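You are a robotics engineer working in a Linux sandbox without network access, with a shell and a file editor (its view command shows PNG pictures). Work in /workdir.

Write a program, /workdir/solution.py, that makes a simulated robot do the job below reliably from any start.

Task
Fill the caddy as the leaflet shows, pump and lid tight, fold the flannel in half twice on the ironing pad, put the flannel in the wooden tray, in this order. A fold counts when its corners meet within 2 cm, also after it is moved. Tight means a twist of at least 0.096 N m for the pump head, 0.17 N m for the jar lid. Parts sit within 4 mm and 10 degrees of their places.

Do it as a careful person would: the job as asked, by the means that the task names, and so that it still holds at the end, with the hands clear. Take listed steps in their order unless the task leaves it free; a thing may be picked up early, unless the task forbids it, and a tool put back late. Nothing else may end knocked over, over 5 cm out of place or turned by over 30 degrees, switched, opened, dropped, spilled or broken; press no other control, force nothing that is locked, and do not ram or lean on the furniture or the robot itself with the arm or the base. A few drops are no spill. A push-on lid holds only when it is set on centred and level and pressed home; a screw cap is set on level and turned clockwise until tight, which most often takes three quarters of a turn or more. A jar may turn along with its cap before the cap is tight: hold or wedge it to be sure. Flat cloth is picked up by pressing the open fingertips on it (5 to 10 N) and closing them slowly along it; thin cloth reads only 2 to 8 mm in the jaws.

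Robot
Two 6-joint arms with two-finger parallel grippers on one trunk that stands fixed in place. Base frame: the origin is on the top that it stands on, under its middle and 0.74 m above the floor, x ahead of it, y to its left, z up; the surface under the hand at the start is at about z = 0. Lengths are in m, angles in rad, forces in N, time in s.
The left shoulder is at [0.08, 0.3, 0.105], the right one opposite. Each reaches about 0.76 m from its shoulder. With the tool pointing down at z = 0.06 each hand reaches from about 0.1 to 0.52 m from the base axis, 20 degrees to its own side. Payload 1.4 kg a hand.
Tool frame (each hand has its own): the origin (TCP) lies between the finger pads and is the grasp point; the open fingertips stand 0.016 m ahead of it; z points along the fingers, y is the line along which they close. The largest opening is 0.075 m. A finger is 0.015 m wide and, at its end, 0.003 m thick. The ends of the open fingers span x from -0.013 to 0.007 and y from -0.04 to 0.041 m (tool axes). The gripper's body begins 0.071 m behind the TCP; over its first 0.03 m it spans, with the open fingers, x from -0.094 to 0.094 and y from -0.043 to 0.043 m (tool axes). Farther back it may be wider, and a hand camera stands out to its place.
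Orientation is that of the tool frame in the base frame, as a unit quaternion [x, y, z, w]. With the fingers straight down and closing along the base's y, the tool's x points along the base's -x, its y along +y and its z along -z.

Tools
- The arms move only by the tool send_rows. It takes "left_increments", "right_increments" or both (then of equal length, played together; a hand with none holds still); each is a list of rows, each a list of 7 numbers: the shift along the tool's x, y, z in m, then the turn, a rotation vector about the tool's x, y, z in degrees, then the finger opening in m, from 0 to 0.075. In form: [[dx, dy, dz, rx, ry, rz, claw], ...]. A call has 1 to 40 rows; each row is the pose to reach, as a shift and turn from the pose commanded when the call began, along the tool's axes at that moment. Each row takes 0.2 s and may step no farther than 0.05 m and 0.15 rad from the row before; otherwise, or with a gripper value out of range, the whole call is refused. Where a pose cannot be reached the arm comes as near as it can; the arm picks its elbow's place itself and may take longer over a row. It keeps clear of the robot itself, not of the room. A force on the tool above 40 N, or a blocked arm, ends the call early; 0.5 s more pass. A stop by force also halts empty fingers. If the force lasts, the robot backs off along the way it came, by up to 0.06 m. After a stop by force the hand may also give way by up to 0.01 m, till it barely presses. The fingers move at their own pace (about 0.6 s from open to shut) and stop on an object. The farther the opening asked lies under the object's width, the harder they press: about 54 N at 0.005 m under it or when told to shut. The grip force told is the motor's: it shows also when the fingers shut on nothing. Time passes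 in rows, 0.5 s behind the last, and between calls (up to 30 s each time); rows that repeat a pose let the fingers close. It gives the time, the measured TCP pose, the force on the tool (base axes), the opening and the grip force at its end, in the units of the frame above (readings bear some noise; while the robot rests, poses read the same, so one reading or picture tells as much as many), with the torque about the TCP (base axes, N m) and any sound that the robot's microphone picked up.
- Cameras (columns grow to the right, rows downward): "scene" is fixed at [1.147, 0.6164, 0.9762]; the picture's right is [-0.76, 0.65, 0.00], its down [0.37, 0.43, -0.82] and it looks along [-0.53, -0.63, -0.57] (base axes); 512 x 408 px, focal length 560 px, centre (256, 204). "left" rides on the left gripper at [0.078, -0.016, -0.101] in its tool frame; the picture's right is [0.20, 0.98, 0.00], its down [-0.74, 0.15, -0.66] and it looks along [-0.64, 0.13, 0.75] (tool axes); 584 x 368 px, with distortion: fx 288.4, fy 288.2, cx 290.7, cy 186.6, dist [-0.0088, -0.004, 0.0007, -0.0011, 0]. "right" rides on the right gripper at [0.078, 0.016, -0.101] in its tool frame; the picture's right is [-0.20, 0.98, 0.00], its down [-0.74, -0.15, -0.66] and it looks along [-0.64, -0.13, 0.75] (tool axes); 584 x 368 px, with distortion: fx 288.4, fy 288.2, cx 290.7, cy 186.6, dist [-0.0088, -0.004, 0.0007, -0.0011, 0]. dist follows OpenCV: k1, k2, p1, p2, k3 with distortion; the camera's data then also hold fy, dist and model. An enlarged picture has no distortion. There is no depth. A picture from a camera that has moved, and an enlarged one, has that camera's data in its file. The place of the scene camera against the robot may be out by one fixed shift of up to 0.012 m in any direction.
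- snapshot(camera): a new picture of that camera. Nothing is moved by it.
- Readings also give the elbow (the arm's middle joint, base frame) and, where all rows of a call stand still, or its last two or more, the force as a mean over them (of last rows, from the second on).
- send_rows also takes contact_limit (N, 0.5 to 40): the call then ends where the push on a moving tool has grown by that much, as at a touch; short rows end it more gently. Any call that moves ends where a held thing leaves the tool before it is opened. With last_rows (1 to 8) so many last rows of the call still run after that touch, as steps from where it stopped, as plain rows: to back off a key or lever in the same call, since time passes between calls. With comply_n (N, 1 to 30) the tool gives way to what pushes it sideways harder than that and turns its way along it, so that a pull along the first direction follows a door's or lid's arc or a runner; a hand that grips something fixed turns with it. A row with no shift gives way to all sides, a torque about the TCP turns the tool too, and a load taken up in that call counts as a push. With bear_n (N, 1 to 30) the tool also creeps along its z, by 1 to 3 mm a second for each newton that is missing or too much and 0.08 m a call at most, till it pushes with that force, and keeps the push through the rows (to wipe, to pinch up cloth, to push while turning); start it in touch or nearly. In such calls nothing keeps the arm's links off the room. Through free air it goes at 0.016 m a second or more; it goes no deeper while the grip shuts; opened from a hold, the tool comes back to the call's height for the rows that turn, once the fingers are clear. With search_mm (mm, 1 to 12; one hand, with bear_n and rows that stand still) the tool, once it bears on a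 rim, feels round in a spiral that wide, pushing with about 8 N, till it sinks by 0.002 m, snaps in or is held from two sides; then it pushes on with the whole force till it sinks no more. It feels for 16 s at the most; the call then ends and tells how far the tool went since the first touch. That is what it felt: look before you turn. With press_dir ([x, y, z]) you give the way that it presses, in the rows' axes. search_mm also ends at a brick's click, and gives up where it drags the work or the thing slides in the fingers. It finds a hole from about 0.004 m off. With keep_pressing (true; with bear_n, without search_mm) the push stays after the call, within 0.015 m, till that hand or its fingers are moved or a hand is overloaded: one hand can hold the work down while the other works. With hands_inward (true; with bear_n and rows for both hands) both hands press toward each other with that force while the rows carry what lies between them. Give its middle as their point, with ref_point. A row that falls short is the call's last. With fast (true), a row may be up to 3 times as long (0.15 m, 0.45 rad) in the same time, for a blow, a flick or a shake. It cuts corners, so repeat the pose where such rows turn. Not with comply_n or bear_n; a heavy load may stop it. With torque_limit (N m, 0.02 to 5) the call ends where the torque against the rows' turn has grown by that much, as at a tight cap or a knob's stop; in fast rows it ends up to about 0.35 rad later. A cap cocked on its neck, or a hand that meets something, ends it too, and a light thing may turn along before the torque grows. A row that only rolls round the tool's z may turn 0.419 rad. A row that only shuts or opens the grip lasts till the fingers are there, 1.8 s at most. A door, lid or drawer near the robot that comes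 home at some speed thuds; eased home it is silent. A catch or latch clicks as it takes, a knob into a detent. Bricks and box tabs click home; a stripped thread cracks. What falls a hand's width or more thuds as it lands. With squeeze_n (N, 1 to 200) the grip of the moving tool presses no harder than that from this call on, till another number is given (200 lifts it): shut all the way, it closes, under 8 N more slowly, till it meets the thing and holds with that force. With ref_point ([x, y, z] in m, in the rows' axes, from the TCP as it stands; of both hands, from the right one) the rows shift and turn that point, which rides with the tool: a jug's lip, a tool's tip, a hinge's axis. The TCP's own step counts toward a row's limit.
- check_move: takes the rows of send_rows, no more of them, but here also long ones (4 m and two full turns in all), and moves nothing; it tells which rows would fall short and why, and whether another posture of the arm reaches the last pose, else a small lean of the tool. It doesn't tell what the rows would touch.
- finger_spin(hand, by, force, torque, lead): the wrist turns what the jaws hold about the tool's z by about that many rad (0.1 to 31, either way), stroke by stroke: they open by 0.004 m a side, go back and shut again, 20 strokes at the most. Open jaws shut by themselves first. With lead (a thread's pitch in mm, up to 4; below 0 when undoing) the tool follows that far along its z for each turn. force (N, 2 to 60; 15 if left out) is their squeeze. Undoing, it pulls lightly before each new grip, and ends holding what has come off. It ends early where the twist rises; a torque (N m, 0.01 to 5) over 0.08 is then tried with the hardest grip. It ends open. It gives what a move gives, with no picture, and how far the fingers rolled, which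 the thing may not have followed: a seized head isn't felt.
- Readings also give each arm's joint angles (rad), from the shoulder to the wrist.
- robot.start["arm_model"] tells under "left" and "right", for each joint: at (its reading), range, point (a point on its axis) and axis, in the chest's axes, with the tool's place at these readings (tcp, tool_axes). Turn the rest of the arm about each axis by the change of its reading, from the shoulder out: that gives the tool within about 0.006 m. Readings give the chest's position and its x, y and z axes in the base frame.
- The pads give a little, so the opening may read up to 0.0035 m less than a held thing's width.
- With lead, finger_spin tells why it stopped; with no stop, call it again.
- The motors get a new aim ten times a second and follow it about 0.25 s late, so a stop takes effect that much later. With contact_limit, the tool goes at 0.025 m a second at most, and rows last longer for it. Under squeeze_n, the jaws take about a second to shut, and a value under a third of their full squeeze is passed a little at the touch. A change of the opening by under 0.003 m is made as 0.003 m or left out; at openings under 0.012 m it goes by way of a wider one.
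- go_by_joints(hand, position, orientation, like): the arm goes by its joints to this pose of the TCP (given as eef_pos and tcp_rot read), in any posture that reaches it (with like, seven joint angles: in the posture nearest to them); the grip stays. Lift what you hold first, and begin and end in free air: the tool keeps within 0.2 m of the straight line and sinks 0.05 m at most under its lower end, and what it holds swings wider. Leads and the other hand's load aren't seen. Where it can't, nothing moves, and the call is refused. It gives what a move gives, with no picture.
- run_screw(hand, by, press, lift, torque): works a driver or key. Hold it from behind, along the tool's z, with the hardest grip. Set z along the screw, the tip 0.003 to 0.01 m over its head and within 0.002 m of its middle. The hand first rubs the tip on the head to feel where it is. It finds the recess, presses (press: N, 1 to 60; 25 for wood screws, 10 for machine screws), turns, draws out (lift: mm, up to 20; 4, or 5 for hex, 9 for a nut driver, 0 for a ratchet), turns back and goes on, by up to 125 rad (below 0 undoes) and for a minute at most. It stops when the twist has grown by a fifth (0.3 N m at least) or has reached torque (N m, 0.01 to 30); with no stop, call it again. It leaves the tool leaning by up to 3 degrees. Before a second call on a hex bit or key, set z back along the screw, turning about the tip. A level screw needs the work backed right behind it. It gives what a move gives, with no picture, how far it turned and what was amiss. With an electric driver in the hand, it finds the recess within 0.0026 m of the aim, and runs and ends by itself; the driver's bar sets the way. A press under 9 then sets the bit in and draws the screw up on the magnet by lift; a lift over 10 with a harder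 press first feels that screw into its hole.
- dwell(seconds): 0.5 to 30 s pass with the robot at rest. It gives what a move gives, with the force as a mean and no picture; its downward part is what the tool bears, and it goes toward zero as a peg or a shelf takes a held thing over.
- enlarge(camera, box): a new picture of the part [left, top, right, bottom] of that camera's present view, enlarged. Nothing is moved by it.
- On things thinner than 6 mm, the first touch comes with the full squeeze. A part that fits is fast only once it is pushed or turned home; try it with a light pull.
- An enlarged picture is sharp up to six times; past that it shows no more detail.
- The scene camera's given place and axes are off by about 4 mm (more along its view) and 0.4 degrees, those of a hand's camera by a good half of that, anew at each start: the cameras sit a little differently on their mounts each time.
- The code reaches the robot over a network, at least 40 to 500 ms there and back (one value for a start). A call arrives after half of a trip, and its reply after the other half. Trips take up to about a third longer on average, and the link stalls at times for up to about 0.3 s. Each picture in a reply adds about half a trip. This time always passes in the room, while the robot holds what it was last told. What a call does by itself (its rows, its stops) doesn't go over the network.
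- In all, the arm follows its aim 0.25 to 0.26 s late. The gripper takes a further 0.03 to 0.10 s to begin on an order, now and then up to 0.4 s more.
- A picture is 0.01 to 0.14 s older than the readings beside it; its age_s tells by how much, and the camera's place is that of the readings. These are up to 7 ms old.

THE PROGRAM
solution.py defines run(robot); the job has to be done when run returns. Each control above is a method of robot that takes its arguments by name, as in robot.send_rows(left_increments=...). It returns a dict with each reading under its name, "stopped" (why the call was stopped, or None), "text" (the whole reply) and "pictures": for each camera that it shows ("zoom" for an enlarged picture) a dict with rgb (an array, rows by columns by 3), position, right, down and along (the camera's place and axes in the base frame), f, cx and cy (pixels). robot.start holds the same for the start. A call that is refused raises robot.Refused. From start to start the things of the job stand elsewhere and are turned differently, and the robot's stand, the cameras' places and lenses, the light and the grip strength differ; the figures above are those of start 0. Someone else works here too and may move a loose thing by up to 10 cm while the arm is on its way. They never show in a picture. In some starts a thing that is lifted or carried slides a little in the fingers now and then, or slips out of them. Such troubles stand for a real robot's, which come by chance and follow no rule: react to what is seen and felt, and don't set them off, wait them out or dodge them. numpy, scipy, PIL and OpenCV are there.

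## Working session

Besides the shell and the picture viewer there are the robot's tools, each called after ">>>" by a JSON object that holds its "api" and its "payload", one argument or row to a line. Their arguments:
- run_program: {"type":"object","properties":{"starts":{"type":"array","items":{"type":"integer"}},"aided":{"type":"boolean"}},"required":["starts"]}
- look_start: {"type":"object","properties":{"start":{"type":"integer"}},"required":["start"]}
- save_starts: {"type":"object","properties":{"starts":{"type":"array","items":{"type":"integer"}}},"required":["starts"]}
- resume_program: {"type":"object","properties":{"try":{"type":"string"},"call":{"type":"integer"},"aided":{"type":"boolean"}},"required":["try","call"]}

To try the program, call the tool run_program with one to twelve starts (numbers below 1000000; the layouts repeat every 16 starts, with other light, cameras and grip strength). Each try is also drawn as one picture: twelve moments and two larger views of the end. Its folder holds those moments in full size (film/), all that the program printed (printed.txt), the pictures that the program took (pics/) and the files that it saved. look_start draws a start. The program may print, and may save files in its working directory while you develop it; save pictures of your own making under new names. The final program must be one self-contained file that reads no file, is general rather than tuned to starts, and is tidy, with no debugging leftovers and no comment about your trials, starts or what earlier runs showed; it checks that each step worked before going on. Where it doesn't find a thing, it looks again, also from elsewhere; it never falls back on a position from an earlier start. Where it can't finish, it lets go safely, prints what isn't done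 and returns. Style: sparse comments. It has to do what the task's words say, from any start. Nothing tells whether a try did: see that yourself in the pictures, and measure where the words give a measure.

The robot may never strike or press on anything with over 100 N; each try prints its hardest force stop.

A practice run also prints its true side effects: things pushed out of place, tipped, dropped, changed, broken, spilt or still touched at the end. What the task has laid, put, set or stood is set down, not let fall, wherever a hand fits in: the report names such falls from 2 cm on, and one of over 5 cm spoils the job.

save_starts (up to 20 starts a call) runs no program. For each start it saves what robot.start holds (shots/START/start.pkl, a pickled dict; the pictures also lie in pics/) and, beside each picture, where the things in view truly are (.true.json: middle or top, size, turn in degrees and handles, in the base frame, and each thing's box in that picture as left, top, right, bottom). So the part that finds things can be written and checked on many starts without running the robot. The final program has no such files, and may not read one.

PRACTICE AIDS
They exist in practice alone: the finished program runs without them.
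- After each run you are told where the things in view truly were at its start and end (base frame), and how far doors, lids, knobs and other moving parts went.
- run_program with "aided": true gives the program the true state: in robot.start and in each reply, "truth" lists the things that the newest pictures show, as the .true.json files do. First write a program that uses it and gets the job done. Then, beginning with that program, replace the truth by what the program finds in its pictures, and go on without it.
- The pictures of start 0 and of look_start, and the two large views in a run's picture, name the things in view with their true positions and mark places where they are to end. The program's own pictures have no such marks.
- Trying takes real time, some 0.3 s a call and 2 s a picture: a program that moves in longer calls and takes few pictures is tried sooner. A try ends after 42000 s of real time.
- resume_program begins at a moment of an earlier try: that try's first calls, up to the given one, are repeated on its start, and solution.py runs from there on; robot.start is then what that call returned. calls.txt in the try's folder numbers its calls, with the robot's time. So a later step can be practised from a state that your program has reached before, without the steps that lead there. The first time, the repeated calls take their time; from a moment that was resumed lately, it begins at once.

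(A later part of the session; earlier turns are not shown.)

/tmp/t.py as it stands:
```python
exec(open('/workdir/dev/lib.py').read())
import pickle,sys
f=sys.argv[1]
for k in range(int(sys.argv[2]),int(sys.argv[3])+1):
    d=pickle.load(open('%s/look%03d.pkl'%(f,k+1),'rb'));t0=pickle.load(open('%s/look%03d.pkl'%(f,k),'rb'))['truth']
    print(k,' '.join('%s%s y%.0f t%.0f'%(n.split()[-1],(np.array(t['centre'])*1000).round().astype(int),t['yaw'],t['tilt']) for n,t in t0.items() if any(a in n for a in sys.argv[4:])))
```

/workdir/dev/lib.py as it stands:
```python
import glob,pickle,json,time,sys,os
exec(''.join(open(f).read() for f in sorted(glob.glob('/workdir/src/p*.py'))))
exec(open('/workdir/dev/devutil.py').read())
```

```bash
cd /workdir; awk '/> install dish/{f=1} f{print}' runs/042_start107/log.txt | cut -c1-300 | head -50; python /tmp/t.py runs/042_start107 80 88 dish
```

```text
[330 652] > install dish
[330 652] > plan dish
[330 652] < plan Grip(m7.2 pitch45 yaw-102 side0 way[0.1 0.6 0.8]) [ 0.3389 -0.7312 -0.    ] cpu 0.9
[330 652] > grasp dish
[331 658]    send_rows 14 {} r p[ 508.2 -646.2   69.6] F[ 2.  -1.8  0.2] M[ 0.03 -0.01  0.07] w66.9 g0  
[333 658] look#68 cpu 0.4  cad8 lea8 bot8 lid6 dis6 tea6 blo7 pum7 fin10 || cad9 fla10 pad9 lea10 bot8 lid9 dis9 res10 hol7 jar7 blo9 sha9 pum7 ERR bottle[-8 -4  0] jar[-9 -5  0] holder[-8 -4 -1] tealight[-7 -3  0] shade[-7 -3 -1] dish[-7 -4  0] rest[-7 -3  0] soap[-8 -3  0] lid[-8 -4  0] caddy[-8 -
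[334 661]    send_rows 6 {} r p[ 503.3 -666.7   47.8] F[-1.8  0.9  0.7] M[ 0.01  0.03 -0.05] w66.9 g0  
[334 661]    stroke0 miss [-0.2 -0.8  4.3]
[336 661] look#69 cpu 0.2  cad9 lea8 bot4 dis8 tea5 soa5 blo10 pum7 fin10 || dis9 ERR bottle[-8 -4  0] jar[-9 -5  0] holder[-8 -4 -1] tealight[-7 -3  0] shade[-7 -3 -1] dish[-7 -4  0] rest[-7 -3  0] soap[-8 -3  0] lid[-8 -4  0] caddy[-8 -4  0] block[-8 -4  0]
[337 664]    send_rows 6 {} r p[ 502.1 -674.4   34.2] F[-0.2  0.9  0.1] M[-0.02  0.01 -0.02] w66.9 g0  
[337 664]    stroke miss [-0.5 -0.  -0.3]
[338 666]    send_rows 2 {'squeeze_n': 35} r p[ 502.4 -675.2   35.9] F[-4.4  1.9 -0.7] M[-0.05  0.   -0.01] w54.3 g31  
[338 666] @ GR [-0.5 -0.  -0.3] 1.3
[338 666] < grasp True cpu 0.7
[339 667]    send_rows 2 {} r p[ 501.9 -675.5   48.9] F[ 1.5  0.2 -2.2] M[-0.09 -0.11 -0.08] w54.3 g31  
[339 667] > bring
[340 670]    send_rows 11 {} r p[ 339.1 -727.3   49. ] F[ 3.7 -4.3 -1.4] M[-0.04  0.02 -0.1 ] w54.3 g31  
[342 670] look#70 cpu 1.7  bot6 blo10 pum5 || cad9 fla10 pad10 lea10 bot6 dis8 res9 tea9 soa7 blo10 sha9 pum8 ERR bottle[-8 -4  0] jar[-9 -5  0] holder[-8 -4 -1] tealight[-7 -3  0] shade[-7 -3 -1] dish[-9 -3  3] rest[-7 -3  0] soap[-8 -3  0] lid[-8 -4  0] caddy[-7 -4  0] block[-8 -4  0]
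[343 675]    send_rows 7 {} r p[ 342.5 -727.2   50.7] F[ 2.  -2.  -0.1] M[ 0.03  0.   -0.05] w54.3 g31  
[343 675]    stroke0 miss [ 2.4 -1.1  5.9]
[345 675] look#71 cpu 1.2   || cad9 bot9 dis7 blo10 ERR bottle[-8 -4  0] jar[-9 -5  0] holder[-8 -4 -1] tealight[-7 -3  0] shade[-7 -3 -1] dish[-8 -2  1] rest[-7 -3  0] soap[-8 -3  0] lid[-8 -4  0] caddy[-7 -4  0] block[-8 -4  0]
[346 679]    send_rows 6 {} r p[ 340.7 -728.9   44.3] F[-1.   3.8  1.2] M[ 0.03  0.01 -0.02] w54.3 g31  
[346 679]    stroke miss [ 1.  -2.4  3.9]
[347 681]    send_rows 6 {} r p[ 341.4 -728.6   42.6] F[-0.2 -0.4  3.5] M[ 0.17  0.17 -0.01] w54.3 g31  
[348 683]    send_rows 6 {} r p[ 345.3 -730.9   45. ] F[-4.2  4.5 -0.9] M[-0.02 -0.06  0.  ] w54.3 g31  
[350 683] look#72 cpu 2.0   || cad10 bot9 dis7 blo10 ERR bottle[-8 -4  0] jar[-9 -5  0] holder[-8 -4 -1] tealight[-7 -3  0] shade[-7 -3 -1] dish[-8 -3  1] rest[-7 -3  0] soap[-8 -3  0] lid[-8 -4  0] caddy[-8 -4  0] block[-8 -4  0]
[350 683] @ LOW dish s0 FAIL [5,-7,7] t1 [231,-619]91
[351 688]    send_rows 5 {} r p[ 346.3 -731.9   48.5] F[ 1.  -0.8 -1.8] M[-0.01 -0.03 -0.01] w54.3 g31  
[352 690]    send_rows 6 {} r p[ 341.2 -726.6   52.3] F[-0.8  0.4 -0.5] M[ 0.05  0.   -0.02] w54.3 g32  
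[352 690]    stroke0 miss [ 0.8 -1.1  7.1]
[354 690] look#73 cpu 1.2  blo10 || cad10 bot9 dis8 blo10 ERR bottle[-8 -4  0] jar[-9 -5  0] holder[-8 -4 -1] tealight[-7 -3  0] shade[-7 -3 -1] dish[-8 -3  1] rest[-7 -3  0] soap[-8 -3  0] lid[-8 -4  0] caddy[-8 -4  0] block[-8 -4  0]
[355 694]    send_rows 6 {} r p[ 339.8 -726.8   41.9] F[-2.3  3.5  0.5] M[ 0.03  0.12 -0.07] w54.3 g31  
[355 694]    stroke miss [ 0.2 -0.   1.1]
[356 696]    send_rows 6 {} r p[ 340.8 -728.    40.9] F[-1.   1.2  4.9] M[0.17 0.16 0.01] w54.3 g32  
[357 698]    send_rows 6 {} r p[ 342.5 -730.    41.7] F[ 2.6 -3.  -0.1] M[ 0.04  0.09 -0.02] w54.3 g31  
[359 698] look#74 cpu 1.3  blo10 || cad10 bot9 dis8 blo10 ERR bottle[-8 -4  0] jar[-9 -5  0] holder[-8 -4 -1] tealight[-7 -3  0] shade[-7 -3 -1] dish[-8 -3  1] rest[-7 -3  0] soap[-8 -3  0] lid[-8 -4  0] caddy[-8 -4  0] block[-8 -4  0]
[359 698] @ LOW dish s0 FAIL [3,-5,4] t1 [231,-619]91
[360 702]    send_rows 5 {} r p[ 343.4 -729.2   45.7] F[-0.1 -0.2 -1.5] M[-0.02 -0.03  0.01] w54.3 g31  
[361 704]    send_rows 6 {} r p[ 341.3 -727.1   52.2] F[ 2.8 -2.9 -0.7] M[-0.02  0.01  0.01] w54.3 g31  
[361 704]    stroke0 miss [ 2.6 -1.5  6.2]
[363 704] look#75 cpu 0.5  blo10 || cad10 bot9 dis8 blo10 ERR bottle[-8 -4  0] jar[-9 -5  0] holder[-8 -4 -1] tealight[-7 -3  0] shade[-7 -3 -1] dish[-8 -3  1] rest[-7 -3  0] soap[-8 -3  0] lid[-8 -4  0] caddy[-8 -4  0] block[-8 -4  0]
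[364 708]    send_rows 6 {} r p[ 338.4 -726.1   42.3] F[ 0.4  0.6 -3.8] M[-0.09  0.05 -0.03] w54.3 g30  
[364 708]    stroke miss [-0.4  0.1  1.2]
[365 710]    send_rows 6 {} r p[ 338.4 -726.9   40.5] F[ 2.9 -3.1  4.5] M[0.2  0.19 0.02] w54.3 g31  
[366 712]    send_rows 6 {} r p[ 341.5 -726.7   41.7] F[-0.3  0.1 -3.2] M[-0.05  0.03  0.04] w54.3 g31  
[368 712] look#76 cpu 3.1  blo10 || cad10 bot9 dis8 blo10 ERR bottle[-8 -4  0] jar[-9 -5  0] holder[-8 -4 -1] tealight[-7 -3  0] shade[-7 -3 -1] dish[-8 -3  2] rest[-7 -3  0] soap[-8 -3  0] lid[-8 -4  0] caddy[-8 -4  0] block[-8 -4  0]
[368 712] @ LOW dish s0 FAIL [2,-2,4] t1 [231,-619]91
[369 718]    send_rows 4 {} r p[ 340.6 -727.8   45.4] F[ 1.  -0.2 -4.5] M[-0.04 -0.06 -0.05] w54.3 g32  
[370 720]    send_rows 6 {} r p[ 341.6 -726.2   53.9] F[0.9 1.  0.9] M[ 0.01 -0.01 -0.01] w54.3 g30  
[370 720]    stroke0 miss [ 2.8 -1.4  7.9]
80 dish[ 502 -672   16] y169 t5Traceback (most recent call last):
  File "/tmp/t.py", line 5, in <module>
    d=pickle.load(open('%s/look%03d.pkl'%(f,k+1),'rb'));t0=pickle.load(open('%s/look%03d.pkl'%(f,k),'rb'))['truth']
                  ~~~~^^^^^^^^^^^^^^^^^^^^^^^^^^^^^^^^
FileNotFoundError: [Errno 2] No such file or directory: 'runs/042_start107/look082.pkl'
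```

```bash
cd /workdir; grep -E "look#[0-9] |look#1[0-2] " runs/042_start102/log.txt | cut -c1-330; awk '/> install shade/{f=1} f{print}' runs/042_start102/log.txt | cut -c1-300 | head -30
```

```text
[5 13] look#1 cpu 12.7  cad9 fla10 pad10 lea9 bot7 lid8 dis8 res5 hol7 tea8 jar6 soa8 blo4 pum1 || cad9 fla10 pad10 lea9 lid2 dis6 res4 hol8 tea10 jar5 soa9 blo2 pum2 fin10 ERR bottle[-1  4  0] jar[-1  4  0] holder[-1  4 -1] tealight[-1  5  0] dish[-1  4  0] rest[ 2 36  0] soap[-1  4  0] lid[-2  4  0] caddy[-2  4  0] block[107 1
[6 13] look#2 cpu 5.8  cad9 fla10 pad10 lea9 bot7 dis8 hol7 tea8 jar6 soa8 lid8 res9 blo4 sha4 pum3 || cad9 fla10 pad10 lea9 dis6 hol8 jar6 soa8 lid2 res10 blo2 sha3 pum1 fin10 || cad9 fla10 pad10 tra9 lea10 bot8 dis7 hol8 tea9 jar8 soa7 lid8 res9 blo4 sha6 pum4 ERR bottle[-1  4  0] jar[-1  4  0] holder[-2  4 -1] tealight[-1  6 
[9 39] look#3 cpu 3.5  cad9 lea7 bot8 dis6 lid7 fin10 || cad10 fla10 pad10 tra10 lea8 bot7 dis7 hol7 tea8 jar6 soa8 lid8 res9 blo4 sha4 pum2 ERR bottle[-2  4  0] jar[-2  4  0] holder[-2  5 -1] tealight[-2  6  0] shade[-214  -15   -1] dish[-2  5  0] rest[-3  5  0] soap[-2  5  0] lid[-2  5  0] caddy[-3  4  0] block[109 120   0]
[12 45] look#4 cpu 0.3  cad8 lea10 bot7 dis2 hol10 lid8 fin10 || cad10 bot9 jar10 lid10 ERR bottle[-2  4  0] jar[-2  4  0] holder[-2  4 -1] tealight[-2  6  0] shade[-214  -15   -1] dish[-2  5  0] rest[-3  5  0] soap[-2  5  0] lid[-2  5  0] caddy[-3  4  0] block[109 120   0]
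[18 54] look#5 cpu 7.1 MOVED ['block'] cad9 lea7 bot8 dis6 hol5 lid7 blo10 pum7 || cad10 fla10 pad10 tra10 lea9 bot8 dis7 hol7 tea8 jar7 soa7 lid9 res9 blo9 sha4 pum7 ERR bottle[-2  5  0] jar[-2  4  0] holder[-2  5 -1] tealight[-2  6  0] shade[-214  -15    0] dish[-2  5  0] rest[-3  5  0] soap[-2  5  0] lid[-2  5  0] caddy[-3  4
[21 62] look#6 cpu 4.1  cad10 lea7 bot8 dis6 hol5 lid7 blo10 pum7 || cad10 fla10 pad9 tra10 lea9 bot8 dis7 hol7 tea8 jar7 soa7 lid8 res9 blo9 sha4 pum7 ERR bottle[-3  5  0] jar[-2  4  0] holder[-2  5 -1] tealight[-2  6  0] shade[-214  -15    0] dish[-2  5  0] rest[-3  5  0] soap[-2  5  0] lid[-2  5  0] caddy[-3  4  0] block[-3  
[24 68] look#7 cpu 0.7  cad10 lea7 bot6 dis5 hol7 lid7 blo10 pum8 || cad9 lea10 bot9 sha5 ERR bottle[-3  4  1] jar[-2  4  0] holder[-2  5 -1] tealight[-2  6  0] shade[-214  -15    0] dish[-2  5  0] rest[-3  5  0] soap[-2  5  0] lid[-2  5  0] caddy[-3  4  0] block[-2  5  0]
[29 80] look#8 cpu 2.4  cad9 lea6 bot6 dis5 hol7 lid7 blo9 pum8 || cad10 lea10 bot9 ERR bottle[-3  5  0] jar[-2  4  0] holder[-2  5 -1] tealight[-2  6  0] shade[-214  -15    0] dish[-2  5  0] rest[-3  5  0] soap[-2  5  0] lid[-2  5  0] caddy[-3  5  0] block[-2  5  0]
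[32 85] look#9 cpu 1.2  cad9 lea6 bot6 dis5 hol4 lid6 blo5 pum7 || cad9 lea10 bot9 ERR bottle[-4  5  0] jar[-2  4  0] holder[-2  5 -1] tealight[-2  6  0] shade[-214  -15    0] dish[-2  5  0] rest[-3  5  0] soap[-2  5  0] lid[-2  5  0] caddy[-3  5  0] block[-2  5  0]
[36 89] look#10 cpu 0.3  cad9 lea6 bot7 dis6 hol7 lid7 blo10 pum7 fin10 || cad10 lea9 bot8 ERR bottle[-2  4  0] jar[-2  4  0] holder[-2  5 -1] tealight[-2  6  0] shade[-214  -15    0] dish[-2  5  0] rest[-3  5  0] soap[-2  5  0] lid[-2  5  0] caddy[-3  5  0] block[-2  5  0]
[39 93] look#11 cpu 3.9  cad10 bot9 dis5 hol7 tea8 jar4 soa5 lid7 blo10 pum6 || cad10 fla10 pad9 tra10 lea9 bot8 dis8 hol7 tea9 jar6 soa7 lid8 res9 blo9 sha4 pum6 ERR bottle[-2  4  0] jar[-2  4  0] holder[-2  5 -1] tealight[-2  7  0] shade[-214  -15    0] dish[-2  6  0] rest[-3  5  0] soap[-2  6 -1] lid[-2  5  0] caddy[-3  5  0]
[42 99] look#12 cpu 3.3  cad10 bot8 dis5 hol7 tea6 jar5 soa3 lid8 res7 blo10 pum6 || cad9 fla10 pad10 lea3 hol6 jar7 res9 blo10 sha4 pum7 ERR bottle[-3  4  0] jar[-2  4  0] holder[-2  5 -1] tealight[-2  6  0] shade[-214  -15    0] dish[-2  5  0] rest[-3  5  0] soap[-2  6 -1] lid[-2  5  0] caddy[-3  5  0] block[-2  5  0]
[700 1360] > install shade
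[700 1360] > plan shade
[700 1360] < plan Grip(m12.1 pitch0 yaw-90 side0 way[0. 0. 1.]) None cpu 0.4
[700 1360] > grasp shade
[701 1366]    send_rows 10 {} r p[ 231.3 -544.1   90.2] F[ 0.9 -0.7 -0.2] M[ 0.    0.02 -0.03] w62.9 g0  
[703 1366] look#176 cpu 3.4  cad9 lea9 bot5 dis6 hol8 tea9 jar7 lid7 res10 blo10 sha4 fin10 || cad10 fla10 pad9 tra10 lea10 bot8 dis7 hol7 tea6 jar5 soa8 lid9 res9 blo10 sha4 pum6 ERR bottle[-3  5  0] jar[-2  6  0] holder[-3  6 -1] tealight[-3  4  0] shade[-191  -15   -1] dish[-2  6  0] rest[-3  6  
[704 1372]    send_rows 6 {} r p[ 232.  -544.2   62.4] F[ 0.5 -0.3  1.3] M[-0.02 -0.01 -0.03] w62.9 g0  
[704 1372]    stroke0 miss [ 0.  -2.2  4.6]
[706 1372] look#177 cpu 3.1  cad9 lea9 bot4 dis6 hol9 tea8 jar6 lid6 res10 blo10 sha4 fin10 || cad9 fla10 pad10 lea8 bot10 hol7 tea4 jar6 lid8 blo10 sha4 pum4 ERR bottle[-3  5  0] jar[-2  6  0] holder[-3  6 -1] tealight[-3  4  0] shade[-192  -15   -1] dish[-2  6  0] rest[-3  6  0] soap[-2  6 -1] lid
[707 1377]    send_rows 6 {} r p[ 232.6 -542.9   43.8] F[-0.4 -0.3  0.3] M[ 0.    0.02 -0.03] w62.9 g0  
[707 1377]    stroke miss [ 1.  -0.6 -1.5]
[708 1381]    send_rows 2 {'squeeze_n': 25} r p[ 233.3 -542.4   42.2] F[-0.5  0.2  0.2] M[ 0.    0.01 -0.02] w0.0 g11  
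[708 1381] @ GR [ 1.  -0.6 -1.5] -3.1
[709 1382]    send_rows 2 {} r p[ 233.5 -542.2   42.2] F[-0.3 -0.2  0. ] M[-0.01  0.02  0.04] w62.9 g0  
[710 1384]    send_rows 5 {} r p[ 233.8 -541.2   85.4] F[-1.7  1.5 -2.3] M[-0.03 -0.03  0.02] w62.9 g0  
[712 1384] look#178 cpu 3.4  cad9 lea9 bot4 dis6 hol9 tea9 jar7 lid7 res10 blo10 sha3 fin10 || cad10 fla10 pad9 tra10 lea10 bot8 dis7 hol7 tea6 jar5 soa7 lid9 res9 blo10 sha4 pum6 ERR bottle[-3  5  0] jar[-2  6  0] holder[-3  6 -1] tealight[-2  4  0] shade[-191  -15   -1] dish[-2  6  0] rest[-3  6  
[712 1384] < grasp False cpu 10.1
[712 1384] > plan shade
[712 1384] < plan Grip(m12.1 pitch0 yaw-90 side0 way[0. 0. 1.]) None cpu 0.4
[712 1384] > grasp shade
[713 1389]    send_rows 1 {} r p[ 233.  -542.2   88.2] F[-1.   2.3 -1.8] M[-0.06 -0.03  0.  ] w62.9 g0  
[715 1389] look#179 cpu 3.4  cad9 lea9 bot5 dis5 hol8 tea8 jar5 lid7 res8 blo2 sha4 fin10 || cad10 fla10 pad9 tra10 lea10 bot8 dis7 hol6 tea7 jar7 soa7 lid9 res9 blo10 sha4 pum6 ERR bottle[-3  4  0] jar[-2  5  0] holder[-3  5 -1] tealight[-3  4  0] shade[-192  -15   -1] dish[-2  6  0] rest[-3  6  0]
[716 1395]    send_rows 6 {} r p[ 232.5 -543.4   61.5] F[ 0.4 -1.5  1.2] M[ 0.06  0.02 -0.04] w62.9 g0  
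[716 1395]    stroke0 miss [ 1.5 -0.9  3.6]
[718 1395] look#180 cpu 3.0  cad9 lea10 bot5 dis8 hol8 tea8 jar7 lid6 res10 blo10 sha4 fin10 || cad9 fla10 pad9 lea9 bot10 hol8 tea4 jar6 lid9 blo10 sha4 pum4 ERR bottle[-3  5  0] jar[-2  6  0] holder[-3  5 -1] tealight[-2  4  0] shade[-192  -15   -1] dish[-2  6  0] rest[-3  6  0] soap[-2  6 -1] lid
[719 1400]    send_rows 6 {} r p[ 231.3 -542.9   44.9] F[0.9 0.6 1.1] M[ 0.01  0.04 -0.06] w62.9 g0  
[719 1400]    stroke miss [ 0.3 -0.3 -0.6]
[720 1404]    send_rows 2 {'squeeze_n': 25} r p[ 231.2 -542.9   43.4] F[ 0.1  0.2 -0.1] M[0.   0.05 0.05] w0.0 g11  
[720 1404] @ GR [ 0.3 -0.3 -0.6] -2.0
[721 1405]    send_rows 2 {} r p[ 231.  -543.1   43.3] F[ 0.  -0.1 -0.8] M[ 0.02  0.02 -0.01] w63.6 g0  
```

```bash
cd /workdir; awk '/> install tealight/{f=1} f{print} /@ T teal/{exit}' runs/042_start106/log.txt | grep -E "look#|LOW|stirred|plan" | sed -E 's/ (cad|fla|pad|lea|bot|lid|dis|res|jar|blo|sha|pum|soa|tra|fin)[0-9]+//g; s/ (bottle|jar|shade|dish|rest|soap|lid|caddy|block|pump)\[[^]]*\]//g' | cut -c1-150 | head -48; python /tmp/t.py runs/042_start106 112 118 tealight
```

```text
[401 689] > plan tealight
[401 689] < plan Grip(m10.9 pitch0 yaw68 side0 way[0. 0. 1.]) None cpu 0.4
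[404 695] look#85 cpu 0.3  tea8 || hol8 tea7 ERR holder[-1 -3 -1]
[407 697] look#86 cpu 0.1  tea6 || tea9 ERR holder[ 0 -3 -1]
[414 708] look#87 cpu 0.5  hol8 tea10 || hol9 ERR holder[ 0 -3 -1]
[417 711] look#88 cpu 0.4  hol9 tea10 || hol10 ERR holder[-1 -3 -1]
[422 718] look#89 cpu 0.4  hol8 tea9 || hol10 ERR holder[-1 -3 -1]
[423 726]    stirred [-0.1  1.1  4.2]
[425 726] look#90 cpu 0.4  hol8 tea10 || hol10 ERR holder[ 0 -3 -1]
[426 735]    stirred [-0.6 -0.9  4. ]
[428 735] look#91 cpu 0.4  hol7 tea10 || hol4 ERR tealight[ 1 -3  0]
[429 744]    stirred [-1.1 -0.1  3.3]
[431 744] look#92 cpu 0.4  hol6 tea10 || hol5 ERR tealight[ 1 -2 -1]
[434 746] look#93 cpu 0.4  hol4 tea10 || hol4 ERR tealight[ 1 -3  0]
[434 746] @ LOW teal s3 FAIL [0,-1,3] t0 [180,-661]89
[438 751] look#94 cpu 0.4  hol4 tea10 || hol4 ERR tealight[ 1 -3 -1]
[443 758] look#95 cpu 2.3  hol7 tea10 || hol4 ERR tealight[ 2 -2 -2]
[444 768]    stirred [1.2 1.2 2.4]
[446 768] look#96 cpu 0.4  hol6 tea10 || hol4 ERR tealight[ 1 -2 -2]
[449 771] look#97 cpu 0.4  hol5 tea10 || hol5 ERR tealight[ 1 -3 -2]
[450 780]    stirred [-0.4  1.1  2.7]
[452 780] look#98 cpu 0.3  hol8 tea10 || hol9 ERR holder[-1 -3 -1] tealight[ 0 -3 -1]
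[455 782] look#99 cpu 0.4  hol9 tea10 || hol9 ERR holder[ 0 -3 -1] tealight[ 0 -3 -1]
[456 791]    stirred [-0.1  2.6  3.4]
[458 791] look#100 cpu 0.4  hol7 tea10 || hol7 ERR holder[-1 -3 -1] tealight[ 1 -2 -2]
[458 791] @ LOW teal s3 FAIL [0,2,4] t1 [180,-660]89
[462 795] look#101 cpu 0.4  hol8 tea10 || hol8 ERR holder[-1 -2 -1]
[467 802] look#102 cpu 0.4  hol9 tea10 || hol9 ERR holder[-1 -2 -1] tealight[ 1 -3 -1]
[468 811]    stirred [-0.2  0.9  4.2]
[470 811] look#103 cpu 0.4  hol8 tea10 || hol6 ERR
[471 819]    stirred [0.2 2.5 4. ]
[473 819] look#104 cpu 0.4  hol9 tea10 || hol10 ERR holder[ 0 -3 -1]
[474 828]    stirred [-0.1  0.6  3.6]
[476 828] look#105 cpu 0.4  hol8 tea10 || hol10 ERR holder[ 0 -3 -1]
[479 830] look#106 cpu 0.4  hol8 tea10 || hol9 ERR holder[-1 -3 -1] tealight[ 1 -3 -1]
[479 830] @ LOW teal s3 FAIL [1,1,3] t0 [181,-660]89
[483 835] look#107 cpu 0.4  hol8 tea10 || hol9 ERR holder[ 0 -3 -1]
[488 842] look#108 cpu 0.4  hol8 tea10 || hol9 ERR holder[ 0 -3 -1] tealight[ 0 -3 -1]
[489 850]    stirred [-0.2  0.2  3.5]
[491 850] look#109 cpu 0.4  hol6 tea10 || hol5 ERR tealight[ 0 -3 -1]
[492 858]    stirred [1.4 0.9 3.7]
[494 858] look#110 cpu 0.4  hol6 tea10 || hol5 ERR tealight[ 1 -2 -1]
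[497 861] look#111 cpu 0.4  hol6 tea10 || hol4 ERR tealight[ 1 -2 -1]
[498 870]    stirred [0.7 2.8 3.3]
[500 870] look#112 cpu 0.4  hol7 tea10 || hol8 ERR holder[-1 -3 -1] tealight[ 0 -2 -2]
[500 870] @ LOW teal s3 FAIL [1,2,4] t1 [181,-660]89
[504 880] look#113 cpu 0.3  tea9 || hol8 tea9 ERR holder[-1 -2 -1]
[507 882] look#114 cpu 0.7  tea9 || tea3 ERR holder[-1 -2 -1] tealight[-2 -3  0]
112 holder[ 183 -629   23] y26 t0 tealight[ 183 -629   45] y56 t3
113 holder[ 183 -629   23] y26 t0 tealight[ 431 -602   32] y-123 t2
114 holder[ 183 -629   23] y26 t0 tealight[ 435 -599   24] y-123 t3
115 holder[ 183 -629   23] y26 t0 tealight[ 432 -601   10] y-122 t0
116 holder[ 183 -629   23] y26 t0 tealight[ 431 -603   22] y-123 t2
117 holder[ 183 -629   23] y26 t0 tealight[ 430 -601    9] y-122 t1
118 holder[ 183 -629   23] y26 t0 tealight[ 430 -601    8] y-122 t0
```

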